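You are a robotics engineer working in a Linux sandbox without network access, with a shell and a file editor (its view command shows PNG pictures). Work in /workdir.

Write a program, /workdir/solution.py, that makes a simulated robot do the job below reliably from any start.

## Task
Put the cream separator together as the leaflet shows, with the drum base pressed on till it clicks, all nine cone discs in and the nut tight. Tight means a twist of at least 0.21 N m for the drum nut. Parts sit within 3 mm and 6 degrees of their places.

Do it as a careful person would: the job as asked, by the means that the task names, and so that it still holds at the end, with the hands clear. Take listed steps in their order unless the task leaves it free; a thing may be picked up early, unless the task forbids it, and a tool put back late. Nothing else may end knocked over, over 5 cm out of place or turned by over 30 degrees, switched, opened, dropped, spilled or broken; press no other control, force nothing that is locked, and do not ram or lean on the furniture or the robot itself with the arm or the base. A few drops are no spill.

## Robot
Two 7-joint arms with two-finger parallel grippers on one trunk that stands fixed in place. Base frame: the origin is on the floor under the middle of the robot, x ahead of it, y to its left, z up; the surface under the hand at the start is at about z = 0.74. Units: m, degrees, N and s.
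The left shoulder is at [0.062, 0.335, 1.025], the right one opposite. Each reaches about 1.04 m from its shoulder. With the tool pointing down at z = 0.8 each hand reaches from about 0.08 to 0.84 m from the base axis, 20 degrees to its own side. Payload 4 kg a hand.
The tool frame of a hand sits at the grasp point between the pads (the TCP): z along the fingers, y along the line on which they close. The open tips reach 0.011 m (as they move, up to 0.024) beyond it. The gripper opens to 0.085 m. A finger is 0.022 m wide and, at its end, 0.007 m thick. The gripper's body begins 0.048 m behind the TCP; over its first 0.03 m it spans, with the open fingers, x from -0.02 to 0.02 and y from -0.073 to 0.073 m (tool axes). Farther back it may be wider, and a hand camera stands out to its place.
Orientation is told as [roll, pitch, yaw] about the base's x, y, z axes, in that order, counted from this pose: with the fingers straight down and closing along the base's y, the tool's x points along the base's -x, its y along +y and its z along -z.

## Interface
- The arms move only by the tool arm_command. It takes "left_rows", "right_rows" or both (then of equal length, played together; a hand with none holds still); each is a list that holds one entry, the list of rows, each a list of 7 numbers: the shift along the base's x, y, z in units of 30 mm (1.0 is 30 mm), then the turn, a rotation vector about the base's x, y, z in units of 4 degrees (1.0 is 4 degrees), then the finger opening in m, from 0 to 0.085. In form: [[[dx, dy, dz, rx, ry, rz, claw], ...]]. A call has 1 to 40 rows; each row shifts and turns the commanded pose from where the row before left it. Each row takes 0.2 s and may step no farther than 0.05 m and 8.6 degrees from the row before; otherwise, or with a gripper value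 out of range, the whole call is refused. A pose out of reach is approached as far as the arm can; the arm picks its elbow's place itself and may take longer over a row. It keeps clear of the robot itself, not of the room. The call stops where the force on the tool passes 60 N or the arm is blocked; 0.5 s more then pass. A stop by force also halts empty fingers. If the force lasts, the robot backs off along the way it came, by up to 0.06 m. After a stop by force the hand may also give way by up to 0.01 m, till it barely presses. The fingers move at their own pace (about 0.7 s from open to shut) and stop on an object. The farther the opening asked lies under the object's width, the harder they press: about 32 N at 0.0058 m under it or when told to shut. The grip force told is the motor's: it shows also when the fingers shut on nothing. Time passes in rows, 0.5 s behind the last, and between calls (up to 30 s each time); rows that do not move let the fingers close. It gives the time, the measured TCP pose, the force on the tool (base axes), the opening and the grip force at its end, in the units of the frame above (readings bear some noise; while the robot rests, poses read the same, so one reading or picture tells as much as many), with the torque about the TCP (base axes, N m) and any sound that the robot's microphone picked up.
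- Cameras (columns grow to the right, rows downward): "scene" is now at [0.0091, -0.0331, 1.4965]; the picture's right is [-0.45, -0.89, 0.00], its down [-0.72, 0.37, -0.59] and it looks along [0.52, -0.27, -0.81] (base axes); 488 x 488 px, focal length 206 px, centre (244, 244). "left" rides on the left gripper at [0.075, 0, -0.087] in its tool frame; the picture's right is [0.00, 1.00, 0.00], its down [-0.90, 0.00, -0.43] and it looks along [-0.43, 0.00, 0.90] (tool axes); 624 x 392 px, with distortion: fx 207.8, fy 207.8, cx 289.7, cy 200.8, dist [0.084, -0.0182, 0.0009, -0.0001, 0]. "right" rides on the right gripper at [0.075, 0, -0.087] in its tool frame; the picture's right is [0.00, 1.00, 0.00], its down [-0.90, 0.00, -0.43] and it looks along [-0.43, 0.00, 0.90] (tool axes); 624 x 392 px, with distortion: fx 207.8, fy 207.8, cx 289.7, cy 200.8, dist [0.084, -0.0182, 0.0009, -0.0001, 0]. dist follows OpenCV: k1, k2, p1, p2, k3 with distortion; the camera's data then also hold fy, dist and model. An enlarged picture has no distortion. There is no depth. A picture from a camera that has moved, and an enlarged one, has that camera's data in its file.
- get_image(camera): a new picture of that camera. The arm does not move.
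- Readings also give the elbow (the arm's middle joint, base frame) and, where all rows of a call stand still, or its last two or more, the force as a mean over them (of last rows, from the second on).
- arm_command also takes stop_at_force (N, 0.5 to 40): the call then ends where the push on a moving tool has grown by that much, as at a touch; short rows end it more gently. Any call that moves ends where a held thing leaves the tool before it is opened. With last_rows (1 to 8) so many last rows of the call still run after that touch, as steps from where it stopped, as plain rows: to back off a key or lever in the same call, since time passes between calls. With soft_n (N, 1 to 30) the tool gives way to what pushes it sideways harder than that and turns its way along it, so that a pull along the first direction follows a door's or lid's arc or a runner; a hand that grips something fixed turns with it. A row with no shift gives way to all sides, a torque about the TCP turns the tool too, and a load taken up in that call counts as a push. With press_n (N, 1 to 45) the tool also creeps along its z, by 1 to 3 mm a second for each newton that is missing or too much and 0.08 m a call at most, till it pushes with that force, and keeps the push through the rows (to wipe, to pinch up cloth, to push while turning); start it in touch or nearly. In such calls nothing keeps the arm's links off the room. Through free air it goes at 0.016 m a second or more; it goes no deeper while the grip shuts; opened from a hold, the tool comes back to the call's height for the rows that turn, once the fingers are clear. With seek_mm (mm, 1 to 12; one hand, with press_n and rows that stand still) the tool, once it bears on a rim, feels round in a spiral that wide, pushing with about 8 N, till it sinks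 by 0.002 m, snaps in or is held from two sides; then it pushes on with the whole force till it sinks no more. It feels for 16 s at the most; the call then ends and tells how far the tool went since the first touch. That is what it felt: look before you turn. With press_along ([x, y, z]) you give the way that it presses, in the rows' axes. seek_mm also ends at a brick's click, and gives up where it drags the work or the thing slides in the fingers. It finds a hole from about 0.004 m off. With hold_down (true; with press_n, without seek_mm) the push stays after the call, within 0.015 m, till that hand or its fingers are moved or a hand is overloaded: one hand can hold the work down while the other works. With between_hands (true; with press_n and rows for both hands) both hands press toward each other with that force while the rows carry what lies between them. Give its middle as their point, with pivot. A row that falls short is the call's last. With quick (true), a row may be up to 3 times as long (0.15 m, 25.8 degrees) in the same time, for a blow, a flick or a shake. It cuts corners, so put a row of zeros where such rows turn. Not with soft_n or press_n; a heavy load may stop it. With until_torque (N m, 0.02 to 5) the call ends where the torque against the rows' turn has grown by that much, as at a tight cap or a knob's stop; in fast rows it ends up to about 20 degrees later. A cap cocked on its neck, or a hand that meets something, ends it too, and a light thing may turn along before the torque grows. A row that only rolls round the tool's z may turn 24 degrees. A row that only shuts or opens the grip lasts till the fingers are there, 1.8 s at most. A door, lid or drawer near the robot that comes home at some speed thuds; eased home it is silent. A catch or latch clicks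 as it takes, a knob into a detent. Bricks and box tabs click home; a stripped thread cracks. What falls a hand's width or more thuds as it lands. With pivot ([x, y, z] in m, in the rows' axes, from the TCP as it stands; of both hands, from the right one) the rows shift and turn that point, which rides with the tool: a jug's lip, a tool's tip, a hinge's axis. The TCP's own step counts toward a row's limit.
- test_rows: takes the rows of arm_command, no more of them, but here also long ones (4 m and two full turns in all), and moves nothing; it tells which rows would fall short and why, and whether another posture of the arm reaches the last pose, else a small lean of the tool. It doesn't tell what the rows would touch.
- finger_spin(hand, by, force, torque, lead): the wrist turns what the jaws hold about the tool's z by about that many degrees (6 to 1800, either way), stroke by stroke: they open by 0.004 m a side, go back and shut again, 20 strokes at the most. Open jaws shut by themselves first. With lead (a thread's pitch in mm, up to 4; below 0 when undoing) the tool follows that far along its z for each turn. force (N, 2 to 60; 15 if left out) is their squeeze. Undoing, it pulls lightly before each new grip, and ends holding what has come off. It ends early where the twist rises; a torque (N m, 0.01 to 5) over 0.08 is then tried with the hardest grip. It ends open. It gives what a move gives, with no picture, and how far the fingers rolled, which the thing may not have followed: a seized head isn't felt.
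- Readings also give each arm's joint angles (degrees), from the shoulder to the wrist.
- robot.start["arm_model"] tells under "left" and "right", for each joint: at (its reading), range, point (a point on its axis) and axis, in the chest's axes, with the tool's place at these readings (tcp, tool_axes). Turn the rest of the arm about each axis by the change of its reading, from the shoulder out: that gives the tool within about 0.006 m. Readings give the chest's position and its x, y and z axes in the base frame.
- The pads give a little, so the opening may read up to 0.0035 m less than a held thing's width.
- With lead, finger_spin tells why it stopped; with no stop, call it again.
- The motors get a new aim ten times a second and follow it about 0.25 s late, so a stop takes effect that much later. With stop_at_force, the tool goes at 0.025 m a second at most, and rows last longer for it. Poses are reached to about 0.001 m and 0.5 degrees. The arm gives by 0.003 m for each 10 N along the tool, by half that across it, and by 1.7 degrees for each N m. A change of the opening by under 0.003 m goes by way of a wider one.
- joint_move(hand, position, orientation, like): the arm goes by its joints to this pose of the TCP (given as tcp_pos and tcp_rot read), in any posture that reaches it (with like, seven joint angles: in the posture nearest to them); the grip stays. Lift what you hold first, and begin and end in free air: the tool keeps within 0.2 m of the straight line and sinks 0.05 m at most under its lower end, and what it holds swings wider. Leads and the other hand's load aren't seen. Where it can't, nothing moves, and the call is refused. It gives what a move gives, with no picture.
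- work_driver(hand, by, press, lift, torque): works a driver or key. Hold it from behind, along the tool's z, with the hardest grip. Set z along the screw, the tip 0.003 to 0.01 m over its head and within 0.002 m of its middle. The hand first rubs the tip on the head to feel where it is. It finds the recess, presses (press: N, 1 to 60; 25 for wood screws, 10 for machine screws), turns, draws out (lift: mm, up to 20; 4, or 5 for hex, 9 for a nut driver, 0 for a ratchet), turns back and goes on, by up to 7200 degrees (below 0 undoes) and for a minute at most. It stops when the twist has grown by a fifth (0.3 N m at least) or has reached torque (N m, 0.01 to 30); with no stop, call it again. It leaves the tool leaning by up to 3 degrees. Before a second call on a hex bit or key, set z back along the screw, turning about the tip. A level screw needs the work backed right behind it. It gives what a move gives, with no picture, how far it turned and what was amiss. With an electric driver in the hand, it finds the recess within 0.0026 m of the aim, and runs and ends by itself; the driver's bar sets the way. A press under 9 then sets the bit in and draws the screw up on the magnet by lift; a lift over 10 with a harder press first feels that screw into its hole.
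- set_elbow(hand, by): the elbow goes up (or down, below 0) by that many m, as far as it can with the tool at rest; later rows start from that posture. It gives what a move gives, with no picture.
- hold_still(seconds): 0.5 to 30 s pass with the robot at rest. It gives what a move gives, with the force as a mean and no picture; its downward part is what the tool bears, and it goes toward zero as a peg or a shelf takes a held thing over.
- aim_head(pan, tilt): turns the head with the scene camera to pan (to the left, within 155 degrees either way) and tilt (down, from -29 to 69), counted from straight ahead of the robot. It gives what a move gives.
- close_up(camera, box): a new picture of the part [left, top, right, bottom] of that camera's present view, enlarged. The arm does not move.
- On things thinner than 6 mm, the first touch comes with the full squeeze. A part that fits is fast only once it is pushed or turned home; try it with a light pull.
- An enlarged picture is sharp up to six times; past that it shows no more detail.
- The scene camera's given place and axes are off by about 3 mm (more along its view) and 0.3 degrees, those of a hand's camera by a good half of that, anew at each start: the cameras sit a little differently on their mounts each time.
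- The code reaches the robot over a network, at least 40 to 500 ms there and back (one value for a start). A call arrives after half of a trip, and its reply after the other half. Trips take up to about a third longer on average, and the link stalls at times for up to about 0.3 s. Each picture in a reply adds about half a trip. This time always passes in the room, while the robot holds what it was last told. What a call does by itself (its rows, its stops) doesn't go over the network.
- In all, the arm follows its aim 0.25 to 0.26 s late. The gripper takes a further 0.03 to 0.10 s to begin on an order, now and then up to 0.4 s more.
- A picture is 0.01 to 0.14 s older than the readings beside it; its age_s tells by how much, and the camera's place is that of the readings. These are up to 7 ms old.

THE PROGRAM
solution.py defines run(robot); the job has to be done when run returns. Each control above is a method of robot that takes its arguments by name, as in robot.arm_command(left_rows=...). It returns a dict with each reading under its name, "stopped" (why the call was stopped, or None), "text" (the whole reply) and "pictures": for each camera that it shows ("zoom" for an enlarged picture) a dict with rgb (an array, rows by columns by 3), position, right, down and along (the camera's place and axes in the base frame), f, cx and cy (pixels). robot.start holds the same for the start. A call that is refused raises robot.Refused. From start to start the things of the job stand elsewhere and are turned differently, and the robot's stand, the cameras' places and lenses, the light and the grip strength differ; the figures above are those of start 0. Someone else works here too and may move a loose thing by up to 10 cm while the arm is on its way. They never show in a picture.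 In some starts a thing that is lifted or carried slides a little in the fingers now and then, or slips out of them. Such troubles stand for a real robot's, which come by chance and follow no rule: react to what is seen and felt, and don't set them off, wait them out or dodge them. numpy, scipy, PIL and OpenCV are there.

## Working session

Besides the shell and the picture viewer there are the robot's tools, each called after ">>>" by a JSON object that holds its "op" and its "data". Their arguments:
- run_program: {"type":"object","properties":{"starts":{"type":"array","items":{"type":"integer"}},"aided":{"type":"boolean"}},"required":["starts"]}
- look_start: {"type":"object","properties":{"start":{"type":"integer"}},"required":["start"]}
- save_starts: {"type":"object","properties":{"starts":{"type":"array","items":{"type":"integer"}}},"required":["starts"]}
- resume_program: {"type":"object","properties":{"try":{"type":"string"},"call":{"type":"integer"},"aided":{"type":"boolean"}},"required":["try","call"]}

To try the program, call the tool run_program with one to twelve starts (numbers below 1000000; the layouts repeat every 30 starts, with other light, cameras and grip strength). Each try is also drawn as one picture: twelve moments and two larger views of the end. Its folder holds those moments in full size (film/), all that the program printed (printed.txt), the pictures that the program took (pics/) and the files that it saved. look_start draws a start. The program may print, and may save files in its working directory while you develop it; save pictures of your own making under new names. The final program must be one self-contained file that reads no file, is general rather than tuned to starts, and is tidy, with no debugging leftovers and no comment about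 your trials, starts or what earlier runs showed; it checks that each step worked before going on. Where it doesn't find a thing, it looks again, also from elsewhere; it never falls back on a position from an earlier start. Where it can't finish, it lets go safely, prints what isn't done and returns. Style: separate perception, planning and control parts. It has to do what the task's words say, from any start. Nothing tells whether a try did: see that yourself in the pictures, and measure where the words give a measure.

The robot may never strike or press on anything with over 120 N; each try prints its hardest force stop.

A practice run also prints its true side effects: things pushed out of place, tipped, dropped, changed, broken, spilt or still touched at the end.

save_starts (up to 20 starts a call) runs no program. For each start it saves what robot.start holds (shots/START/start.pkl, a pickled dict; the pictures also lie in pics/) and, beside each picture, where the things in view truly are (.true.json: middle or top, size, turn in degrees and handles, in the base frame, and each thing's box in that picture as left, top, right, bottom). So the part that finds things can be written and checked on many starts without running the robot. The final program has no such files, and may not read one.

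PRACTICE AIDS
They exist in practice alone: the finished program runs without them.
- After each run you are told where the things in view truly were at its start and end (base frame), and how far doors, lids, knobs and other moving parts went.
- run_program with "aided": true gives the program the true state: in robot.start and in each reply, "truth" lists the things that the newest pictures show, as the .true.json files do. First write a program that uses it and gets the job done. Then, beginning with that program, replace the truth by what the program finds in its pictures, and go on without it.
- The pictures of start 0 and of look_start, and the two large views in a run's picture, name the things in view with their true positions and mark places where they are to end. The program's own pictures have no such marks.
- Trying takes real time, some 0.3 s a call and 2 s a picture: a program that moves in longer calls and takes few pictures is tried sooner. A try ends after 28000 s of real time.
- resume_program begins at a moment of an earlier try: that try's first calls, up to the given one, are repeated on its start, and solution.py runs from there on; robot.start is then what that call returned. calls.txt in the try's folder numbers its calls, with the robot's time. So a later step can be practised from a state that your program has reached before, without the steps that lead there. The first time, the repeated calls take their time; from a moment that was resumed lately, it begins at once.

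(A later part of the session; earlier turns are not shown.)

>>> {"op": "run_program", "data": {"starts": [30,31,32,33,34,35,36,37,42,43,18,19]}}

```text
start 30: the program ran to its end; ended at 311 s after 86 calls; force stops 0; side effects: none; picture: runs/024_start30/film.png
truly, at the start (base frame, m): separator base middle [0.488, -0.28, 0.794], turned -85.0 degrees; sealing ring middle [0.364, 0.125, 0.759], turned -90.0 degrees; cone disc middle [0.449, 0.125, 0.771], turned -90.0 degrees; cone disc middle [0.449, 0.037, 0.771], turned -90.0 degrees; cone disc middle [0.449, -0.051, 0.771], turned -90.0 degrees; cone disc middle [0.535, 0.125, 0.771], turned -90.0 degrees; cone disc middle [0.535, 0.037, 0.771], turned -90.0 degrees; cone disc middle [0.535, -0.051, 0.771], turned -90.0 degrees; cone disc middle [0.62, 0.125, 0.771], turned -90.0 degrees; cone disc middle [0.62, 0.037, 0.771], turned -90.0 degrees; cone disc middle [0.62, -0.051, 0.771], turned -90.0 degrees; top disc middle [0.62, -0.139, 0.779], turned -90.0 degrees; drum hood middle [0.332, -0.049, 0.785], turned 63.0 degrees; milk spout middle [0.398, -0.47, 0.764], turned -5.0 degrees; cream spout middle [0.382, -0.66, 0.764], turned -5.0 degrees; float chamber middle [0.668, -0.692, 0.765], turned 74.0 degrees
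truly, at the end (base frame, m): separator base middle [0.488, -0.28, 0.794], turned -85.0 degrees; sealing ring middle [0.364, 0.125, 0.759], turned -90.0 degrees; cone disc middle [0.449, 0.125, 0.771], turned -90.0 degrees; cone disc middle [0.449, 0.037, 0.771], turned -90.0 degrees; cone disc middle [0.449, -0.051, 0.771], turned -90.0 degrees; cone disc middle [0.535, 0.125, 0.771], turned -90.0 degrees; cone disc middle [0.535, 0.037, 0.771], turned -90.0 degrees; cone disc middle [0.535, -0.051, 0.771], turned -90.0 degrees; cone disc middle [0.62, 0.125, 0.771], turned -90.0 degrees; cone disc middle [0.62, 0.037, 0.771], turned -90.0 degrees; cone disc middle [0.62, -0.051, 0.771], turned -90.0 degrees; top disc middle [0.62, -0.139, 0.779], turned -90.0 degrees; drum hood middle [0.332, -0.049, 0.785], turned 63.0 degrees; milk spout middle [0.398, -0.47, 0.764], turned -5.0 degrees; cream spout middle [0.382, -0.66, 0.764], turned -5.0 degrees; float chamber middle [0.668, -0.692, 0.765], turned 74.0 degrees
Setback: the right arm did not get there: out of reach.
Setback: the right arm did not get there: out of reach.
Setback: the right arm did not get there: out of reach.
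Setback: the right arm did not get there: out of reach.
Setback: the right arm did not get there: out of reach.
Setback: the right arm did not get there: out of reach.
Setback: the right arm did not get there: out of reach.
Setback: the right arm did not get there: out of reach.
Setback: the right arm did not get there: out of reach.
Setback: the right arm did not get there: out of reach.
Setback: the right arm did not get there: out of reach.
Setback: the right arm did not get there: out of reach.
Not done: drum base, sealing ring, cone disc, cone disc, cone disc, cone disc, cone disc, cone disc, cone disc, cone disc, cone disc, top disc, drum hood, drum nut, milk spout, cream spout, float chamber, float, bowl, plug.

start 31: the program ran to its end; ended at 1086 s after 413 calls; force stops 0; side effects: none; picture: runs/024_start31/film.png
truly, at the start (base frame, m): separator base middle [0.513, -0.141, 0.794], turned -92.0 degrees; sealing ring middle [0.372, 0.298, 0.759], turned -88.0 degrees; cone disc middle [0.457, 0.301, 0.771], turned -88.0 degrees; cone disc middle [0.46, 0.213, 0.771], turned -88.0 degrees; cone disc middle [0.463, 0.125, 0.771], turned -88.0 degrees; cone disc middle [0.542, 0.304, 0.771], turned -88.0 degrees; cone disc middle [0.545, 0.216, 0.771], turned -88.0 degrees; cone disc middle [0.548, 0.128, 0.771], turned -88.0 degrees; cone disc middle [0.627, 0.307, 0.771], turned -88.0 degrees; cone disc middle [0.63, 0.219, 0.771], turned -88.0 degrees; cone disc middle [0.634, 0.131, 0.771], turned -88.0 degrees; top disc middle [0.637, 0.043, 0.779], turned -88.0 degrees; drum hood middle [0.356, 0.031, 0.785], turned 146.0 degrees; milk spout middle [0.378, -0.322, 0.764], turned 68.0 degrees; cream spout middle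 [0.349, -0.557, 0.765], turned -143.0 degrees; float chamber middle [0.619, -0.593, 0.764], turned 36.0 degrees
truly, at the end (base frame, m): separator base middle [0.513, -0.141, 0.794], turned -92.0 degrees; sealing ring middle [0.514, -0.141, 0.808], turned -90.0 degrees; cone disc middle [0.514, -0.141, 0.844], turned -94.0 degrees; cone disc middle [0.515, -0.141, 0.832], turned -110.0 degrees; cone disc middle [0.515, -0.141, 0.824], turned -90.0 degrees; cone disc middle [0.514, -0.141, 0.848], turned -94.0 degrees; cone disc middle [0.514, -0.141, 0.836], turned -93.0 degrees; cone disc middle [0.514, -0.141, 0.82], turned -90.0 degrees; cone disc middle [0.514, -0.141, 0.852], turned -96.0 degrees; cone disc middle [0.514, -0.141, 0.84], turned -94.0 degrees; cone disc middle [0.514, -0.14, 0.828], turned -89.0 degrees; top disc middle [0.514, -0.141, 0.864], turned -91.0 degrees; drum hood middle [0.514, -0.14, 0.846], turned 143.0 degrees; milk spout middle [0.5, -0.123, 0.859], turned -143.0 degrees; cream spout middle [0.499, -0.159, 0.885], turned -42.0 degrees; float chamber middle [0.515, -0.141, 0.913], turned 26.0 degrees
Setback: the fingers missed the bowl.
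Setback: the plug left the fingers.
The separator is put together.

start 32: the program ran to its end; ended at 1041 s after 377 calls; force stops 0; side effects: none; picture: runs/024_start32/film.png
truly, at the start (base frame, m): separator base middle [0.405, -0.282, 0.794], turned -88.0 degrees; sealing ring middle [0.274, 0.162, 0.759], turned -93.0 degrees; cone disc middle [0.359, 0.158, 0.771], turned -93.0 degrees; cone disc middle [0.354, 0.07, 0.771], turned -93.0 degrees; cone disc middle [0.35, -0.018, 0.771], turned -93.0 degrees; cone disc middle [0.444, 0.153, 0.771], turned -93.0 degrees; cone disc middle [0.44, 0.065, 0.771], turned -93.0 degrees; cone disc middle [0.435, -0.022, 0.771], turned -93.0 degrees; cone disc middle [0.53, 0.149, 0.771], turned -93.0 degrees; cone disc middle [0.525, 0.061, 0.771], turned -93.0 degrees; cone disc middle [0.52, -0.027, 0.771], turned -93.0 degrees; top disc middle [0.515, -0.115, 0.779], turned -93.0 degrees; drum hood middle [0.253, 0.067, 0.785], turned 38.0 degrees; milk spout middle [0.274, -0.501, 0.764], turned 3.0 degrees; cream spout middle [0.286, -0.714, 0.764], turned -57.0 degrees; float chamber middle [0.566, -0.646, 0.766], turned 8.0 degrees
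truly, at the end (base frame, m): separator base middle [0.405, -0.282, 0.794], turned -88.0 degrees; sealing ring middle [0.405, -0.283, 0.808], turned -92.0 degrees; cone disc middle [0.406, -0.282, 0.848], turned -92.0 degrees; cone disc middle [0.406, -0.282, 0.836], turned -86.0 degrees; cone disc middle [0.406, -0.282, 0.824], turned -94.0 degrees; cone disc middle [0.406, -0.283, 0.844], turned -87.0 degrees; cone disc middle [0.406, -0.282, 0.832], turned -95.0 degrees; cone disc middle [0.405, -0.282, 0.82], turned -92.0 degrees; cone disc middle [0.406, -0.282, 0.852], turned -92.0 degrees; cone disc middle [0.406, -0.282, 0.84], turned -85.0 degrees; cone disc middle [0.405, -0.282, 0.828], turned -89.0 degrees; top disc middle [0.406, -0.282, 0.864], turned -92.0 degrees; drum hood middle [0.405, -0.282, 0.846], turned 40.0 degrees; milk spout middle [0.39, -0.263, 0.859], turned -140.0 degrees; cream spout middle [0.39, -0.3, 0.885], turned -39.0 degrees; float chamber middle [0.405, -0.281, 0.913], turned 9.0 degrees
The separator is put together.

start 33: the program ran to its end; ended at 1107 s after 416 calls; force stops 0; side effects: none; picture: runs/024_start33/film.png
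truly, at the start (base frame, m): separator base middle [0.608, -0.281, 0.794], turned -90.0 degrees; sealing ring middle [0.462, 0.133, 0.759], turned -89.0 degrees; cone disc middle [0.548, 0.134, 0.771], turned -89.0 degrees; cone disc middle [0.549, 0.046, 0.771], turned -89.0 degrees; cone disc middle [0.55, -0.042, 0.771], turned -89.0 degrees; cone disc middle [0.633, 0.135, 0.771], turned -89.0 degrees; cone disc middle [0.634, 0.047, 0.771], turned -89.0 degrees; cone disc middle [0.635, -0.041, 0.771], turned -89.0 degrees; cone disc middle [0.718, 0.136, 0.771], turned -89.0 degrees; cone disc middle [0.719, 0.048, 0.771], turned -89.0 degrees; cone disc middle [0.72, -0.04, 0.771], turned -89.0 degrees; top disc middle [0.722, -0.128, 0.779], turned -89.0 degrees; drum hood middle [0.456, -0.077, 0.785], turned -69.0 degrees; milk spout middle [0.491, -0.474, 0.764], turned -10.0 degrees; cream spout middle [0.538, -0.803, 0.76], turned 84.0 degrees; float chamber middle [0.729, -0.689, 0.766], turned -40.0 degrees
truly, at the end (base frame, m): separator base middle [0.608, -0.281, 0.794], turned -90.0 degrees; sealing ring middle [0.609, -0.282, 0.808], turned -90.0 degrees; cone disc middle [0.609, -0.281, 0.848], turned -99.0 degrees; cone disc middle [0.608, -0.281, 0.836], turned -92.0 degrees; cone disc middle [0.609, -0.281, 0.824], turned -90.0 degrees; cone disc middle [0.609, -0.281, 0.844], turned -93.0 degrees; cone disc middle [0.608, -0.281, 0.832], turned -91.0 degrees; cone disc middle [0.609, -0.281, 0.82], turned -90.0 degrees; cone disc middle [0.609, -0.281, 0.852], turned -97.0 degrees; cone disc middle [0.609, -0.281, 0.84], turned -76.0 degrees; cone disc middle [0.609, -0.281, 0.828], turned -88.0 degrees; drum hood middle [0.609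, -0.281, 0.846], turned -69.0 degrees; milk spout middle [0.594, -0.263, 0.859], turned -140.0 degrees; cream spout middle [0.595, -0.299, 0.885], turned -39.0 degrees; float chamber middle [0.612, -0.281, 0.913], turned -41.0 degrees; milk float middle [0.611, -0.28, 0.917], turned -112.0 degrees
Setback: the left arm did not get there: out of reach.
Setback: the left arm did not get there: out of reach.
Setback: the left arm did not get there: out of reach.
Setback: the left arm did not get there: out of reach.
Setback: the left arm did not get there: out of reach.
Setback: the left arm did not get there: out of reach.
Setback: the left arm did not get there: out of reach.
Setback: the left arm did not get there: out of reach.
Setback: the left arm did not get there: out of reach.
Setback: the left arm did not get there: out of reach.
Setback: the left arm did not get there: out of reach.
Setback: the left arm did not get there: out of reach.
Not done: plug.

start 34: the program ran to its end; ended at 955 s after 361 calls; force stops 0; side effects: none; picture: runs/024_start34/film.png
truly, at the start (base frame, m): separator base middle [0.552, -0.232, 0.794], turned -90.0 degrees; sealing ring middle [0.414, 0.175, 0.759], turned -90.0 degrees; cone disc middle [0.499, 0.175, 0.771], turned -90.0 degrees; cone disc middle [0.499, 0.087, 0.771], turned -90.0 degrees; cone disc middle [0.499, -0.001, 0.771], turned -90.0 degrees; cone disc middle [0.585, 0.175, 0.771], turned -90.0 degrees; cone disc middle [0.585, 0.087, 0.771], turned -90.0 degrees; cone disc middle [0.585, -0.001, 0.771], turned -90.0 degrees; cone disc middle [0.67, 0.175, 0.771], turned -90.0 degrees; cone disc middle [0.67, 0.087, 0.771], turned -90.0 degrees; cone disc middle [0.67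, -0.001, 0.771], turned -90.0 degrees; top disc middle [0.67, -0.089, 0.779], turned -90.0 degrees; drum hood middle [0.539, 0.296, 0.777], turned -31.0 degrees; milk spout middle [0.453, -0.425, 0.764], turned 179.0 degrees; cream spout middle [0.497, -0.597, 0.764], turned -93.0 degrees; float chamber middle [0.7, -0.619, 0.766], turned -37.0 degrees
truly, at the end (base frame, m): separator base middle [0.552, -0.232, 0.794], turned -90.0 degrees; sealing ring middle [0.553, -0.232, 0.808], turned -91.0 degrees; cone disc middle [0.553, -0.232, 0.848], turned -90.0 degrees; cone disc middle [0.553, -0.232, 0.836], turned -90.0 degrees; cone disc middle [0.553, -0.232, 0.824], turned -91.0 degrees; cone disc middle [0.553, -0.232, 0.844], turned -90.0 degrees; cone disc middle [0.553, -0.232, 0.832], turned -90.0 degrees; cone disc middle [0.553, -0.232, 0.82], turned -91.0 degrees; cone disc middle [0.553, -0.232, 0.852], turned -90.0 degrees; cone disc middle [0.553, -0.232, 0.84], turned -90.0 degrees; cone disc middle [0.553, -0.232, 0.828], turned -91.0 degrees; top disc middle [0.553, -0.232, 0.864], turned -90.0 degrees; drum hood middle [0.553, -0.232, 0.846], turned -32.0 degrees; milk spout middle [0.538, -0.214, 0.859], turned -141.0 degrees; cream spout middle [0.538, -0.25, 0.885], turned -40.0 degrees; float chamber middle [0.553, -0.232, 0.913], turned -37.0 degrees
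Setback: the plug has shifted in the fingers.
The separator is put together.

start 35: the program ran to its end; ended at 1029 s after 366 calls; force stops 0; side effects: none; picture: runs/024_start35/film.png
truly, at the start (base frame, m): separator base middle [0.52, -0.232, 0.794], turned -91.0 degrees; sealing ring middle [0.388, 0.199, 0.759], turned -90.0 degrees; cone disc middle [0.474, 0.199, 0.771], turned -90.0 degrees; cone disc middle [0.474, 0.111, 0.771], turned -90.0 degrees; cone disc middle [0.474, 0.023, 0.771], turned -90.0 degrees; cone disc middle [0.559, 0.2, 0.771], turned -90.0 degrees; cone disc middle [0.559, 0.112, 0.771], turned -90.0 degrees; cone disc middle [0.56, 0.024, 0.771], turned -90.0 degrees; cone disc middle [0.644, 0.2, 0.771], turned -90.0 degrees; cone disc middle [0.645, 0.112, 0.771], turned -90.0 degrees; cone disc middle [0.645, 0.024, 0.771], turned -90.0 degrees; top disc middle [0.645, -0.064, 0.779], turned -90.0 degrees; drum hood middle [0.352, 0.046, 0.785], turned -157.0 degrees; milk spout middle [0.396, -0.433, 0.764], turned -162.0 degrees; cream spout middle [0.491, -0.757, 0.756], turned -93.0 degrees; float chamber middle [0.434, -0.605, 0.766], turned -14.0 degrees
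truly, at the end (base frame, m): separator base middle [0.52, -0.232, 0.794], turned -91.0 degrees; sealing ring middle [0.521, -0.232, 0.808], turned -93.0 degrees; cone disc middle [0.521, -0.232, 0.848], turned -91.0 degrees; cone disc middle [0.522, -0.232, 0.836], turned -91.0 degrees; cone disc middle [0.521, -0.232, 0.824], turned -93.0 degrees; cone disc middle [0.52, -0.232, 0.844], turned -91.0 degrees; cone disc middle [0.521, -0.231, 0.832], turned -93.0 degrees; cone disc middle [0.521, -0.231, 0.82], turned -88.0 degrees; cone disc middle [0.521, -0.232, 0.852], turned -91.0 degrees; cone disc middle [0.521, -0.232, 0.84], turned -92.0 degrees; cone disc middle [0.521, -0.232, 0.828], turned -92.0 degrees; top disc middle [0.521, -0.232, 0.864], turned -92.0 degrees; drum hood middle [0.521, -0.231, 0.846], turned -159.0 degrees; milk spout middle [0.504, -0.213, 0.859], turned -139.0 degrees; cream spout middle [0.504, -0.25, 0.885], turned -40.0 degrees; float chamber middle [0.518, -0.231, 0.913], turned -14.0 degrees
The separator is put together.

start 36: the program ran to its end; ended at 1090 s after 392 calls; force stops 0; side effects: none; picture: runs/024_start36/film.png
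truly, at the start (base frame, m): separator base middle [0.598, -0.127, 0.794], turned -88.0 degrees; sealing ring middle [0.474, 0.287, 0.759], turned -89.0 degrees; cone disc middle [0.56, 0.289, 0.771], turned -89.0 degrees; cone disc middle [0.562, 0.201, 0.771], turned -89.0 degrees; cone disc middle [0.564, 0.113, 0.771], turned -89.0 degrees; cone disc middle [0.645, 0.291, 0.771], turned -89.0 degrees; cone disc middle [0.647, 0.203, 0.771], turned -89.0 degrees; cone disc middle [0.649, 0.116, 0.771], turned -89.0 degrees; cone disc middle [0.73, 0.294, 0.771], turned -89.0 degrees; cone disc middle [0.732, 0.206, 0.771], turned -89.0 degrees; cone disc middle [0.734, 0.118, 0.771], turned -89.0 degrees; top disc middle [0.737, 0.03, 0.779], turned -89.0 degrees; drum hood middle [0.456, -0.094, 0.777], turned -160.0 degrees; milk spout middle [0.495, -0.327, 0.764], turned -7.0 degrees; cream spout middle [0.418, -0.563, 0.763], turned -169.0 degrees; float chamber middle [0.65, -0.5, 0.766], turned -14.0 degrees
truly, at the end (base frame, m): separator base middle [0.598, -0.127, 0.794], turned -88.0 degrees; sealing ring middle [0.599, -0.127, 0.808], turned -87.0 degrees; cone disc middle [0.599, -0.127, 0.844], turned -85.0 degrees; cone disc middle [0.599, -0.126, 0.832], turned -90.0 degrees; cone disc middle [0.599, -0.127, 0.82], turned -88.0 degrees; cone disc middle [0.6, -0.127, 0.848], turned -86.0 degrees; cone disc middle [0.599, -0.127, 0.836], turned -90.0 degrees; cone disc middle [0.599, -0.127, 0.824], turned -88.0 degrees; cone disc middle [0.599, -0.126, 0.852], turned -88.0 degrees; cone disc middle [0.599, -0.127, 0.84], turned -90.0 degrees; cone disc middle [0.599, -0.127, 0.828], turned -94.0 degrees; top disc middle [0.598, -0.127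, 0.864], turned -96.0 degrees; drum hood middle [0.599, -0.126, 0.846], turned -159.0 degrees; milk spout middle [0.583, -0.108, 0.859], turned -139.0 degrees; cream spout middle [0.584, -0.145, 0.885], turned -39.0 degrees; float chamber middle [0.599, -0.125, 0.913], turned -12.0 degrees
The separator is put together.

start 37: the program ran to its end; ended at 1536 s after 512 calls; force stops 0; side effects: none; picture: runs/024_start37/film.png
truly, at the start (base frame, m): separator base middle [0.502, -0.224, 0.794], turned -90.0 degrees; sealing ring middle [0.364, 0.175, 0.759], turned -90.0 degrees; cone disc middle [0.449, 0.175, 0.771], turned -90.0 degrees; cone disc middle [0.449, 0.087, 0.771], turned -90.0 degrees; cone disc middle [0.449, -0.001, 0.771], turned -90.0 degrees; cone disc middle [0.535, 0.175, 0.771], turned -90.0 degrees; cone disc middle [0.535, 0.087, 0.771], turned -90.0 degrees; cone disc middle [0.535, -0.001, 0.771], turned -90.0 degrees; cone disc middle [0.62, 0.175, 0.771], turned -90.0 degrees; cone disc middle [0.62, 0.087, 0.771], turned -90.0 degrees; cone disc middle [0.62, -0.001, 0.771], turned -90.0 degrees; top disc middle [0.62, -0.089, 0.779], turned -90.0 degrees; drum hood middle [0.346, 0.033, 0.785], turned -166.0 degrees; milk spout middle [0.384, -0.423, 0.764], turned 3.0 degrees; cream spout middle [0.399, -0.682, 0.764], turned -68.0 degrees; float chamber middle [0.704, -0.573, 0.763], turned 125.0 degrees
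truly, at the end (base frame, m): separator base middle [0.502, -0.224, 0.794], turned -90.0 degrees; sealing ring middle [0.503, -0.224, 0.808], turned -92.0 degrees; cone disc middle [0.503, -0.224, 0.848], turned -83.0 degrees; cone disc middle [0.503, -0.224, 0.836], turned -135.0 degrees; cone disc middle [0.503, -0.224, 0.824], turned -83.0 degrees; cone disc middle [0.503, -0.223, 0.844], turned -88.0 degrees; cone disc middle [0.503, -0.224, 0.832], turned -89.0 degrees; cone disc middle [0.503, -0.224, 0.82], turned -89.0 degrees; cone disc middle [0.503, -0.224, 0.852], turned -73.0 degrees; cone disc middle [0.503, -0.224, 0.84], turned -89.0 degrees; cone disc middle [0.503, -0.224, 0.828], turned -89.0 degrees; top disc middle [0.503, -0.224, 0.864], turned -89.0 degrees; drum hood middle [0.504, -0.225, 0.846], turned -166.0 degrees; milk spout middle [0.488, -0.205, 0.859], turned -140.0 degrees; cream spout middle [0.488, -0.242, 0.885], turned -40.0 degrees; float chamber middle [0.504, -0.223, 0.913], turned 128.0 degrees
Setback: the cone disc left the fingers.
Setback: the plug has shifted in the fingers.
Setback: the plug does not go in.
The separator is put together.

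start 42: the program ran to its end; ended at 905 s after 348 calls; force stops 0; side effects: none; picture: runs/024_start42/film.png
truly, at the start (base frame, m): separator base middle [0.414, -0.177, 0.794], turned 6.0 degrees; sealing ring middle [0.364, 0.225, 0.759], turned -90.0 degrees; cone disc middle [0.449, 0.225, 0.771], turned -90.0 degrees; cone disc middle [0.449, 0.137, 0.771], turned -90.0 degrees; cone disc middle [0.449, 0.049, 0.771], turned -90.0 degrees; cone disc middle [0.535, 0.225, 0.771], turned -90.0 degrees; cone disc middle [0.535, 0.137, 0.771], turned -90.0 degrees; cone disc middle [0.535, 0.049, 0.771], turned -90.0 degrees; cone disc middle [0.62, 0.225, 0.771], turned -90.0 degrees; cone disc middle [0.62, 0.137, 0.771], turned -90.0 degrees; cone disc middle [0.62, 0.049, 0.771], turned -90.0 degrees; top disc middle [0.62, -0.039, 0.779], turned -90.0 degrees; drum hood middle [0.344, 0.076, 0.785], turned 140.0 degrees; milk spout middle [0.381, -0.39, 0.764], turned -3.0 degrees; cream spout middle [0.351, -0.597, 0.764], turned 72.0 degrees; float chamber middle [0.655, -0.631, 0.765], turned -122.0 degrees
truly, at the end (base frame, m): separator base middle [0.414, -0.177, 0.794], turned 6.0 degrees; sealing ring middle [0.414, -0.177, 0.808], turned -84.0 degrees; cone disc middle [0.414, -0.177, 0.844], turned -91.0 degrees; cone disc middle [0.415, -0.177, 0.832], turned -86.0 degrees; cone disc middle [0.414, -0.177, 0.82], turned -85.0 degrees; cone disc middle [0.414, -0.176, 0.848], turned -87.0 degrees; cone disc middle [0.415, -0.177, 0.836], turned -85.0 degrees; cone disc middle [0.414, -0.177, 0.824], turned -84.0 degrees; cone disc middle [0.414, -0.176, 0.852], turned -85.0 degrees; cone disc middle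 [0.414, -0.177, 0.84], turned -85.0 degrees; cone disc middle [0.414, -0.176, 0.828], turned -85.0 degrees; top disc middle [0.415, -0.177, 0.864], turned -84.0 degrees; drum hood middle [0.414, -0.177, 0.846], turned 130.0 degrees; milk spout middle [0.399, -0.194, 0.859], turned -44.0 degrees; cream spout middle [0.435, -0.19, 0.885], turned 56.0 degrees; float chamber middle [0.416, -0.177, 0.913], turned -116.0 degrees
Setback: the left arm did not get there: out of reach.
Setback: the left arm did not get there: out of reach.
Setback: the left arm did not get there: out of reach.
Setback: the left arm did not get there: out of reach.
Setback: the left arm did not get there: out of reach.
Setback: the left arm did not get there: out of reach.
Setback: the left arm did not get there: out of reach.
Setback: the left arm did not get there: out of reach.
Setback: the left arm did not get there: out of reach.
Setback: the left arm did not get there: out of reach.
Setback: the left arm did not get there: out of reach.
Setback: the left arm did not get there: out of reach.
Not done: float, bowl, plug.

start 43: the program ran to its end; ended at 1005 s after 365 calls; force stops 0; side effects: none; picture: runs/024_start43/film.png
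truly, at the start (base frame, m): separator base middle [0.489, -0.082, 0.794], turned -99.0 degrees; sealing ring middle [0.364, 0.325, 0.759], turned -90.0 degrees; cone disc middle [0.449, 0.325, 0.771], turned -90.0 degrees; cone disc middle [0.449, 0.237, 0.771], turned -90.0 degrees; cone disc middle [0.449, 0.149, 0.771], turned -90.0 degrees; cone disc middle [0.535, 0.325, 0.771], turned -90.0 degrees; cone disc middle [0.535, 0.237, 0.771], turned -90.0 degrees; cone disc middle [0.535, 0.149, 0.771], turned -90.0 degrees; cone disc middle [0.62, 0.325, 0.771], turned -90.0 degrees; cone disc middle [0.62, 0.237, 0.771], turned -90.0 degrees; cone disc middle [0.62, 0.149, 0.771], turned -90.0 degrees; top disc middle [0.62, 0.061, 0.779], turned -90.0 degrees; drum hood middle [0.364, 0.149, 0.785], turned -90.0 degrees; milk spout middle [0.401, -0.264, 0.764], turned 113.0 degrees; cream spout middle [0.423, -0.531, 0.764], turned -64.0 degrees; float chamber middle [0.621, -0.443, 0.766], turned -126.0 degrees
truly, at the end (base frame, m): separator base middle [0.489, -0.082, 0.794], turned -99.0 degrees; sealing ring middle [0.489, -0.082, 0.808], turned -84.0 degrees; cone disc middle [0.489, -0.082, 0.844], turned -85.0 degrees; cone disc middle [0.489, -0.082, 0.836], turned -85.0 degrees; cone disc middle [0.489, -0.082, 0.82], turned -84.0 degrees; cone disc middle [0.489, -0.082, 0.848], turned -85.0 degrees; cone disc middle [0.49, -0.082, 0.832], turned -84.0 degrees; cone disc middle [0.489, -0.082, 0.824], turned -84.0 degrees; cone disc middle [0.489, -0.082, 0.852], turned -84.0 degrees; cone disc middle [0.489, -0.082, 0.84], turned -83.0 degrees; cone disc middle [0.489, -0.083, 0.828], turned -77.0 degrees; top disc middle [0.49, -0.082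, 0.864], turned -84.0 degrees; drum hood middle [0.489, -0.082, 0.846], turned -84.0 degrees; milk spout middle [0.478, -0.061, 0.859], turned -149.0 degrees; cream spout middle [0.472, -0.097, 0.885], turned -49.0 degrees; float chamber middle [0.491, -0.081, 0.913], turned -120.0 degrees
The separator is put together.

start 18: the program ran to its end; ended at 1135 s after 438 calls; force stops 0; side effects: none; picture: runs/024_start18/film.png
truly, at the start (base frame, m): separator base middle [0.497, -0.275, 0.794], turned -87.0 degrees; sealing ring middle [0.292, 0.146, 0.759], turned -89.0 degrees; cone disc middle [0.377, 0.147, 0.771], turned -89.0 degrees; cone disc middle [0.378, 0.059, 0.771], turned -89.0 degrees; cone disc middle [0.379, -0.029, 0.771], turned -89.0 degrees; cone disc middle [0.462, 0.149, 0.771], turned -89.0 degrees; cone disc middle [0.463, 0.061, 0.771], turned -89.0 degrees; cone disc middle [0.465, -0.027, 0.771], turned -89.0 degrees; cone disc middle [0.547, 0.15, 0.771], turned -89.0 degrees; cone disc middle [0.549, 0.062, 0.771], turned -89.0 degrees; cone disc middle [0.55, -0.026, 0.771], turned -89.0 degrees; top disc middle [0.551, -0.114, 0.779], turned -89.0 degrees; drum hood middle [0.294, -0.03, 0.785], turned -89.0 degrees; milk spout middle [0.332, -0.48, 0.764], turned 0.0 degrees; cream spout middle [0.323, -0.708, 0.764], turned -44.0 degrees; float chamber middle [0.647, -0.636, 0.763], turned 135.0 degrees
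truly, at the end (base frame, m): separator base middle [0.497, -0.275, 0.794], turned -87.0 degrees; cone disc middle [0.498, -0.275, 0.852], turned -85.0 degrees; cone disc middle [0.498, -0.275, 0.84], turned -92.0 degrees; cone disc middle [0.498, -0.274, 0.828], turned -85.0 degrees; cone disc middle [0.498, -0.275, 0.844], turned -86.0 degrees; cone disc middle [0.498, -0.274, 0.832], turned -86.0 degrees; cone disc middle [0.499, -0.275, 0.82], turned -86.0 degrees; cone disc middle [0.498, -0.274, 0.848], turned -86.0 degrees; cone disc middle [0.498, -0.275, 0.836], turned -86.0 degrees; cone disc middle [0.499, -0.275, 0.824], turned -86.0 degrees; top disc middle [0.498, -0.275, 0.864], turned -86.0 degrees; milk spout middle [0.481, -0.258, 0.859], turned -137.0 degrees; cream spout middle [0.483, -0.294, 0.885], turned -37.0 degrees; float chamber middle [0.497, -0.275, 0.913], turned 139.0 degrees; milk float middle [0.497, -0.275, 0.917], turned 179.0 degrees; milk tank middle [0.498, -0.275, 0.957], turned -175.0 degrees
Setback: the left arm did not get there: out of reach.
Setback: the left arm did not get there: out of reach.
Setback: the left arm did not get there: out of reach.
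Setback: the left arm did not get there: out of reach.
Setback: the left arm did not get there: out of reach.
Setback: the left arm did not get there: out of reach.
Setback: the left arm did not get there: out of reach.
Setback: the left arm did not get there: out of reach.
Setback: the left arm did not get there: out of reach.
Setback: the left arm did not get there: out of reach.
Setback: the left arm did not get there: out of reach.
Setback: the left arm did not get there: out of reach.
Setback: the left arm did not get there: out of reach.
Setback: the left arm did not get there: out of reach.
Setback: the left arm did not get there: out of reach.
Setback: the left arm did not get there: out of reach.
Setback: the left arm did not get there: out of reach.
Not done: plug.

start 19: the program ran to its end; ended at 1135 s after 401 calls; force stops 0; side effects: none; picture: runs/024_start19/film.png
truly, at the start (base frame, m): separator base middle [0.502, -0.132, 0.794], turned -90.0 degrees; sealing ring middle [0.352, 0.324, 0.759], turned -90.0 degrees; cone disc middle [0.437, 0.324, 0.771], turned -90.0 degrees; cone disc middle [0.437, 0.236, 0.771], turned -90.0 degrees; cone disc middle [0.436, 0.148, 0.771], turned -90.0 degrees; cone disc middle [0.522, 0.324, 0.771], turned -90.0 degrees; cone disc middle [0.522, 0.236, 0.771], turned -90.0 degrees; cone disc middle [0.522, 0.148, 0.771], turned -90.0 degrees; cone disc middle [0.608, 0.323, 0.771], turned -90.0 degrees; cone disc middle [0.607, 0.235, 0.771], turned -90.0 degrees; cone disc middle [0.607, 0.147, 0.771], turned -90.0 degrees; top disc middle [0.607, 0.059, 0.779], turned -90.0 degrees; drum hood middle [0.339, 0.207, 0.785], turned 129.0 degrees; milk spout middle [0.365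, -0.323, 0.764], turned -115.0 degrees; cream spout middle [0.451, -0.522, 0.764], turned -45.0 degrees; float chamber middle [0.645, -0.524, 0.766], turned -153.0 degrees
truly, at the end (base frame, m): separator base middle [0.502, -0.132, 0.794], turned -90.0 degrees; sealing ring middle [0.503, -0.133, 0.808], turned -91.0 degrees; cone disc middle [0.503, -0.132, 0.848], turned -91.0 degrees; cone disc middle [0.503, -0.131, 0.836], turned -91.0 degrees; cone disc middle [0.503, -0.132, 0.824], turned -91.0 degrees; cone disc middle [0.503, -0.131, 0.844], turned -91.0 degrees; cone disc middle [0.504, -0.132, 0.832], turned -93.0 degrees; cone disc middle [0.503, -0.132, 0.82], turned -91.0 degrees; cone disc middle [0.504, -0.132, 0.852], turned -90.0 degrees; cone disc middle [0.503, -0.132, 0.84], turned -92.0 degrees; cone disc middle [0.503, -0.132, 0.828], turned -92.0 degrees; top disc middle [0.503, -0.131, 0.864], turned -92.0 degrees; drum hood middle [0.503, -0.132, 0.846], turned 122.0 degrees; milk spout middle [0.488, -0.113, 0.859], turned -140.0 degrees; cream spout middle [0.487, -0.149, 0.885], turned -41.0 degrees; float chamber middle [0.503, -0.13, 0.913], turned -153.0 degrees
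Setback: the sealing ring does not sit right.
Setback: the drum hood is not where it was.
Setback: the milk spout left the fingers.
The separator is put together.
```

```bash
cd /workdir/runs; for s in 30 33 42 18; do echo "=== $s"; n=$(grep -n '^!!' 024_start$s/log.txt | head -1 | cut -d: -f1); sed -n "$((n-6)),$((n+12))p" 024_start$s/log.txt | cut -c1-420; done
```

```text
=== 30
=== 33
386 1019s ut_down>lower>settle>command  r [ 473.4 -253.5  789. ] [   1   -2 -120] F [ 0.5  1.  -0.6] w34.2 q [ -3 110   7  34  42]  
387 1022s >put_down>lower>feel>command  r [ 472.7 -254.2  764.1] [   1   -2 -120] F [-0.4  0.9  0.4] w34.2 q [ -2 110   8  31  42] {'stop_at_force': 4.0} stopped in row 12 (right hand): TOUCH; 
388 1023s e>let_go>set_fingers>command  r [ 471.6 -254.   763.9] [   1   -2 -120] F [-0.3 -0.3 -0.2] w43.2 q [ -2 111   8  30  42]  
389 1029s n>release>rise>glide>command  r [ 473.9 -253.7 1037.1] [   1   -2 -120] F [-0.3  0.2  0.8] w43.2 q [-6 88  4 76 46]  
390 1035s e_up>use>park>travel>command  r [ 289.9 -661.4 1150.2] [   0    0 -130] F [0.3 0.  0.4] w43.2 q [ 22  74  -5  95 110]  
391 1044s ine_up>travel>travel>command  l [ 451.4 -128.1 1144.1] [   0  -15 -134] F [-0.6 -0.4  0.4] w70.4 q [ -1  12 -17 118 -95]  left hand out of reach, approached as far as the arm can: row 27 (row 27: joint 6 at its end (1 is at the shoulder); short by 0.023 m and 3.0 degrees)
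!! Setback: the left arm did not get there: out of reach.
392 1045s et_clear>set_fingers>command  l [ 451.4 -128.1 1144.2] [   0  -15 -134] F [ 0.5 -0.5  0.8] w74.5 q [ -1  12 -17 118 -95]  
== checkpoint 392 plug
393 1048s ine_up>travel>travel>command  l [ 449.  -129.6 1142.5] [   1  -15 -139] F [0.8 0.3 0.2] w70.5 q [-21  12   2 117 -94]  left hand out of reach, approached as far as the arm can: row 5 (row 5: joint 6 at its end (1 is at the shoulder); short by 0.004 m and 3.0 degrees)
!! Setback: the left arm did not get there: out of reach.
394 1049s et_clear>set_fingers>command  l [ 449.  -129.7 1142.4] [   1  -15 -139] F [-0.5 -0.3 -0.1] w74.5 q [-21  12   2 117 -94]  
== checkpoint 394 plug
395 1050s ine_up>travel>travel>command  l [ 449.1 -136.8 1141.1] [   1  -14 -138] F [-0.3  0.8  0.7] w70.3 q [-20  10   2 117 -95]  left hand out of reach, approached as far as the arm can: row 2 (row 2: joint 6 at its end (1 is at the shoulder); short by 0.026 m and 4.0 degrees)
!! Setback: the left arm did not get there: out of reach.
396 1051s et_clear>set_fingers>command  l [ 449.1 -136.8 1141.2] [   1  -14 -138] F [ 0.  -0.2  0.3] w74.3 q [-20  10   2 117 -95]  
== checkpoint 396 plug
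397 1053s ine_up>travel>travel>command  l [ 446.5 -139.7 1135.4] [   3  -12 -147] F [ 0.2  0.7 -0.8] w70.7 q [-20   8   3 118 -86]  left hand out of reach, approached as far as the arm can: row 7 (row 7: joint 6 at its end (1 is at the shoulder); short by 0.004 m and 2.0 degrees)
!! Setback: the left arm did not get there: out of reach.
=== 42
   fit locate_on_stack [317] float chamber (416.2,-176.1,895.1 t0.1 h-84.2) step [ 0.5 -0.2 -0.   0.1  0.1  0. ] m0.89 s0.72
## placed float chamber (0.5,1.9,155.1 t0.0 h-0.0) right
== checkpoint 317 float
318 865s e_up>use>park>travel>command  r [ 289.1 -658.5 1150. ] [   0    0 -130] F [ 0.5 -1.4 -0.3] w85.0 q [ 80  76  39 107  67]  
319 867s >use>park>travel>raise_elbow set_elbow r [ 289.2 -658.7 1149.7] [   0    0 -130] F [ 1.5 -1.2 -0.5] w85.0 q [128  75  12  95  96] {'by': 0.07711698423236726} 
320 874s ine_up>travel>travel>command  l [ 703.9  127.9 1011.1] [  0   9 135] F [ 0.4 -0.7 -0.4] w70.0 q [94 40 69 98  7]  left hand out of reach, approached as far as the arm can: row 23 (row 23: joint 1 at its end (1 is at the shoulder); short by 0.007 m and 0.0 degrees)
!! Setback: the left arm did not get there: out of reach.
321 874s et_clear>set_fingers>command  l [ 703.9  128.  1011.9] [  0   9 135] F [0.7 0.7 0.1] w74.2 q [94 40 69 98  7]  
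== checkpoint 321 float
322 876s up>travel>travel>raise_elbow set_elbow l [ 704.1  127.9 1011.8] [  0   9 135] F [-0.4  0.   0.1] w74.2 q [97 40 66 97  8] {'by': 0.0836354371379357} left hand out of reach, approached as far as the arm can: row 1
323 877s ine_up>travel>travel>command  l [ 705.1  125.4 1007.7] [  0  10 139] F [ 0.1 -0.5  0.1] w70.1 q [96 41 67 96  2]  left hand out of reach, approached as far as the arm can: row 3 (row 3: joint 1 at its end (1 is at the shoulder); short by 0.005 m and 4.0 degrees)
!! Setback: the left arm did not get there: out of reach.
324 878s et_clear>set_fingers>command  l [ 705.2  125.5 1007.7] [  0  10 139] F [ 0.6  0.2 -0.8] w74.2 q [96 41 67 96  2]  
== checkpoint 324 float
325 879s >use>park>travel>raise_elbow set_elbow l [ 705.2  125.6 1007.7] [  0  10 139] F [ 0.4 -0.7  0. ] w74.2 q [98 42 65 96  2] {'by': 0.07847261115684455} left hand out of reach, approached as far as the arm can: row 1
326 880s e_up>use>park>travel>command  l [ 706.1  127.9 1015.5] [  0  10 140] F [ 0.5 -0.2 -0.1] w74.2 q [98 40 65 97  3]  left hand out of reach, approached as far as the arm can: row 2 (row 2: joint 1 at its end (1 is at the shoulder); short by 0.02 m and 1.0 degrees)
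!! Setback: the left arm did not get there: out of reach.
327 881s et_clear>set_fingers>command  l [ 706.   127.9 1015.5] [  0  10 140] F [-0.3  0.2 -0.1] w77.7 q [98 41 65 96  2]  
== checkpoint 327 float
=== 18
== checkpoint 255 drum nut
256 578s to_see>travel>travel>command  r [643.2  68.5 821.6] [  0  15 180] F [-0.2  0.3 -0.1] w85.2 q [-26  56  37  59 -57]  
   fit measure [257] drum nut (699.8,66.0,740.2 t2.8 h-0.1) step [  1.2  -2.5 -12.3  -0.    0.4  -0. ] m1.00 s1.00
258 588s e_up>use>park>travel>command  r [ 364.6 -501.3 1129.6] [   0    3 -141] F [ 0.7 -1.  -0.6] w85.2 q [-28  86  -1  88  69]  
259 590s e_up>use>park>travel>command  r [ 289.8 -660.9 1150.8] [   0    0 -130] F [-0.3 -0.3 -0.2] w85.2 q [-24  73   5  95 100]  
260 596s ine_up>travel>travel>command  l [661.3 123.7 985.4] [  0   3 135] F [0.4 0.9 0.2] w70.3 q [ 96  48  66 100   1]  left hand out of reach, approached as far as the arm can: row 23 (row 23: joint 1 at its end (1 is at the shoulder); short by 0.022 m and 0.0 degrees)
!! Setback: the left arm did not get there: out of reach.
261 597s et_clear>set_fingers>command  l [661.3 123.5 986.5] [  0   3 135] F [-0.4 -0.2  0.4] w74.2 q [ 96  47  66 100   1]  
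== checkpoint 261 drum nut
262 598s ee>travel>travel>raise_elbow set_elbow l [661.2 123.5 986.3] [  0   3 135] F [0.6 0.4 0.5] w74.2 q [ 96  47  66 100   1] {'by': 0.09233346053794117} left hand out of reach, approached as far as the arm can: row 1
263 600s to_see>travel>travel>command  l [661.2 123.3 985.7] [  0   3 136] F [0.3 0.5 0.3] w85.3 q [ 96  48  66 100   0]  left hand out of reach, approached as far as the arm can: row 2 (row 2: joint 1 at its end (1 is at the shoulder); short by 0.004 m and 3.0 degrees)
!! Setback: the left arm did not get there: out of reach.
== checkpoint 263 drum nut
264 601s ee>travel>travel>raise_elbow set_elbow l [661.2 123.3 985.8] [  0   3 136] F [-0.2 -0.3 -0.2] w85.3 q [ 96  48  66 100   0] {'by': 0.09243686895628843} left hand out of reach, approached as far as the arm can: row 1
265 602s to_see>travel>travel>command  l [663.3 123.4 984.2] [  0   3 134] F [ 0.4 -0.1 -0.1] w85.3 q [ 96  48  66 100   1]  left hand out of reach, approached as far as the arm can: row 2 (row 2: joint 1 at its end (1 is at the shoulder); short by 0.004 m and 3.0 degrees)
!! Setback: the left arm did not get there: out of reach.
== checkpoint 265 drum nut
266 603s ee>travel>travel>raise_elbow set_elbow l [663.3 123.4 984.3] [  0   3 134] F [-0.8  0.3  0. ] w85.3 q [ 96  48  66 100   1] {'by': 0.09352580269045734} left hand out of reach, approached as far as the arm can: row 1
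267 604s to_see>travel>travel>command  l [663.3 123.4 984.3] [  0   3 134] F [ 0.   0.4 -0.7] w85.3 q [ 96  48  66 100   1]  left hand out of reach, approached as far as the arm can: row 1 (row 1: joint 1 at its end (1 is at the shoulder); short by 0.0 m and 3.0 degrees)sed: -e expression #1, char 5: invalid usage of line address 0
```

```bash
cd /workdir/dev; cat src/50_control.py
```

```text
# ======================================================================================================
# Control
# ======================================================================================================


class Setback(Exception):
    """A step did not work; it may be tried again. `lost_at` is where the part went missing, if it did."""

    def __init__(self, message, lost_at=None):
        super().__init__(message)
        self.lost_at = lost_at


TROUBLES = (Setback, ValueError, cv2.error)  # a picture or a fit that makes no sense is a setback too


class Link:
    """The robot and its newest readings."""

    def __init__(self, robot):
        self.robot, self.readings = robot, robot.start
        self.sounds = []

    def call(self, control, **arguments):
        try:
            reply = getattr(self.robot, control)(**arguments)
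        except self.robot.Refused as refusal:
            raise Setback(f'{control} was refused: {refusal}') from refusal
        if 'left_tcp_pos' in reply:
            self.readings = reply
        self.sounds += [line for line in reply['text'].splitlines() if line.startswith('heard')]
        return reply

    def wide_picture(self, camera):
        pictures = self.robot.start['pictures']
        return pictures[camera] if camera in pictures else self.call('get_image', camera=camera)['pictures'][camera]

    def close_up(self, camera, box):
        return self.call('close_up', camera=camera, box=[int(edge) for edge in box])['pictures']['zoom']


class Arm:
    """One arm with its gripper and camera. `load` is what it holds, placed in the hand's frame."""

    ROWS_A_CALL = 40

    def __init__(self, link, side):
        self.link, self.side = link, side
        self.sign = 1 if side == 'left' else -1
        start = link.robot.start
        shoulder = start['chest position'] + np.array(start['arm_model'][side]['point'][1]) @ start['chest axes']
        self.reach = Reach(1000 * shoulder)
        self.lens = link.wide_picture(side)
        self.camera = Camera(self.lens)
        self.mount = self.pose.inverse @ told_pose(self.lens)
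        self.aim = self.pose  # the pose that the hand scatters about
        self.opening = WIDE_OPEN
        self.load, self.load_width = None, 0.0
        self.swung = False  # whether the hand is turned on its side for a handover

    def reading(self, name):
        return np.array(self.link.readings[f'{self.side}_{name}'], float)

    @property
    def pose(self):
        return Pose(1000 * self.reading('tcp_pos'), turned(*self.reading('tcp_rot')))

    @property
    def width(self):
        return 1000 * float(self.reading('gripper_width'))

    @property
    def load_pose(self):
        return self.pose @ self.load.pose

    @property
    def points(self):
        return hand_points(max(self.width, self.opening), self.load)

    @property
    def body(self):
        return hand_body(self.pose, self.width) + ([Thing(self.load.shape, self.load_pose)] if self.load else [])

    def turn_to(self, goal):
        """By how much the hand has to yaw to come to the goal."""
        return self.reach.winding(goal) - self.reach.winding(self.pose, -self.sign * self.reading('joint angles')[6])

    def command(self, steps, **options):
        rows = [[*map(float, step / (30, 30, 30, 4, 4, 4)), float(self.opening) / 1000] for step in steps]
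        reply = self.link.call('arm_command', **{f'{self.side}_rows': [rows]}, **options)
        self.check_load(reply)
        return reply['stopped']

    def play(self, poses, **options):
        """Takes the hand through the poses, one a row. Returns why it stopped early, if it did."""
        for first in range(0, len(poses), self.ROWS_A_CALL):
            way = [self.aim, *poses[first:first + self.ROWS_A_CALL]]
            try:
                stopped = self.command([before.step_to(after) for before, after in zip(way, way[1:])], **options)
            finally:
                miss = way[-1].step_to(self.pose)
                self.aim = way[-1].stepped(0.35 * miss) if np.linalg.norm(miss) < 2.8 else self.pose
            if stopped or np.linalg.norm(miss[:3]) > 12 or np.linalg.norm(miss[3:]) > 4:
                self.aim = self.pose
                return stopped or 'out of reach'
        return None

    def press(self, force, drag=(0, 0, 0)):
        """Presses straight down with this force, and drags the hand along meanwhile."""
        try:
            self.command([np.r_[drag, 0, 0, 0] / 8] * 8, press_n=force, press_along=[0, 0, -1])
        finally:
            self.aim = self.pose

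    def check_load(self, reply):
        if self.load and ('left the tool' in (reply['stopped'] or '') or self.width < self.load_width - 3):
            lost, self.load = Thing(self.load.shape, self.load_pose), None
            raise Setback(f'the {lost.shape.name} left the fingers', lost.middle)

    @staticmethod
    def leg(start, end, turn=0.0, stride=42.0):
        """Row poses for a straight move that starts and ends softly, with a rest behind it."""
        swing = abs(turn) + np.linalg.norm(start.step_to(Pose(R=turned(yaw=-turn) @ end.R))[3:])
        count = int(1.5 * max(np.linalg.norm(end.p - start.p) / stride, swing / 8.2)) + 1
        shares = np.arange(1, count + 1) / count
        return [*sweep(start, end, turn, shares ** 2 * (3 - 2 * shares)), end]

    def go(self, poses):
        """A move through free air."""
        stopped = self.play(poses)
        if stopped:
            self.reach.shunned.append(poses[-1])
            raise Setback(f'the {self.side} arm did not get there: {stopped}')

    def glide(self, goal, stride=25.0):
        self.go(self.leg(self.aim, goal, stride=stride))

    def raise_elbow(self):
        """Keeps the arm in the posture that the plans count on, high over everything."""
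        sag = (self.reach.shoulder + self.reach.joints(self.pose)[0] - 1000 * self.reading('elbow'))[2]
        if sag > 15:
            self.check_load(self.link.call('set_elbow', hand=self.side, by=float(sag / 1000)))
            self.aim = self.pose

    def travel(self, goal, obstacles):
        """Goes to the goal: up, across and down."""
        if not self.load:
            self.raise_elbow()
        legs = plan_route(self.reach, self.aim, goal, self.turn_to(goal), self.points, obstacles, bool(self.load))
        if legs is None:
            raise Setback(f'the {self.side} arm has no clear way')
        strides = [20.0] + [42.0] * (len(legs) - 2) + [25.0]
        self.go([pose for leg, stride in zip(legs, strides) if leg[2] or np.linalg.norm(leg[0].step_to(leg[1])) > 0.1
                 for pose in self.leg(*leg, stride)] or [goal])
        if not self.load:
            self.raise_elbow()

    def swing_to(self, goal, obstacles):
        """Goes to the goal's place upright, and turns on its side there."""
        self.travel(goal.aligned(UP), obstacles)
        self.swung = True
        self.glide(goal)

    def swing_back(self):
        if self.swung:
            if not self.load:
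                self.play(self.leg(self.aim, self.aim.raised(WITHDRAWN), stride=15.0))
            self.glide(self.aim.aligned(UP))
            self.swung = False

    def settle(self, goal, within=0.5):
        """Creeps to the goal in short moves, which are the most exact."""
        for _ in range(3):
            miss = self.pose.step_to(goal)
            if np.linalg.norm(miss[:2]) < within and abs(miss[2]) < 1.5 and np.linalg.norm(miss[3:]) < 0.8:
                return
            if self.play(self.leg(self.aim, goal, stride=6.0)):
                return

    def feel(self, goal, force, stride=4.0):
        """Moves straight to the goal, unless the hand meets something. Returns whether it did."""
        step = self.pose.step_to(goal)
        count = int(max(np.linalg.norm(step[:3]) / stride, np.linalg.norm(step[3:]) / 2)) + 1
        return bool(self.play(sweep(self.aim, goal, 0, np.arange(1, count + 1) / count), stop_at_force=force))

    def set_fingers(self, opening):
        self.opening = float(np.clip(opening, 0, WIDE_OPEN))
        self.command([np.zeros(6)])

    def let_go(self, opening):
        self.load = None
        self.set_fingers(opening)

    def spin(self, angle, torque, pitch):
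        """Screws what stands between the fingers. Returns whether the twist rose.

        The fingers end open, unless they hold what has come off.
        """
        self.load = None
        lead = pitch if angle > 0 else -pitch
        reply = self.link.call('finger_spin', hand=self.side, by=angle, torque=torque, lead=lead)
        self.aim, self.opening = self.pose, self.width
        return 'rose to the torque' in (reply['stopped'] or '')

    def view(self, box):
        view = View(self.link.close_up(self.side, box), self.camera)
        view.hiders = [Thing(fingers(round(self.width)), self.pose)]
        return view

    def look(self, points):
        """An enlarged picture that holds these points."""
        local = (self.pose @ self.mount).inverse @ points
        lens = self.lens
        matrix = np.array([[lens['f'], 0, lens['cx']], [0, lens['fy'], lens['cy']], [0, 0, 1]])
        local[:, 2] = np.maximum(local[:, 2], 0.5 * np.linalg.norm(local[:, :2], axis=1))
        pixels = cv2.projectPoints(local, np.zeros(3), np.zeros(3), matrix, np.array(lens['dist'], float))[0][:, 0]
        size = np.array(lens['rgb'].shape[1::-1])
        middle, half = (pixels.min(0) + pixels.max(0)) / 2, np.ptp(pixels, axis=0) / 2 + 3
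        half = size * np.clip((half / size).max(), 1 / 12, 0.45)
        middle = np.clip(middle, half, size - half)
        return self.view([*(middle - half), *(middle + half)])
```

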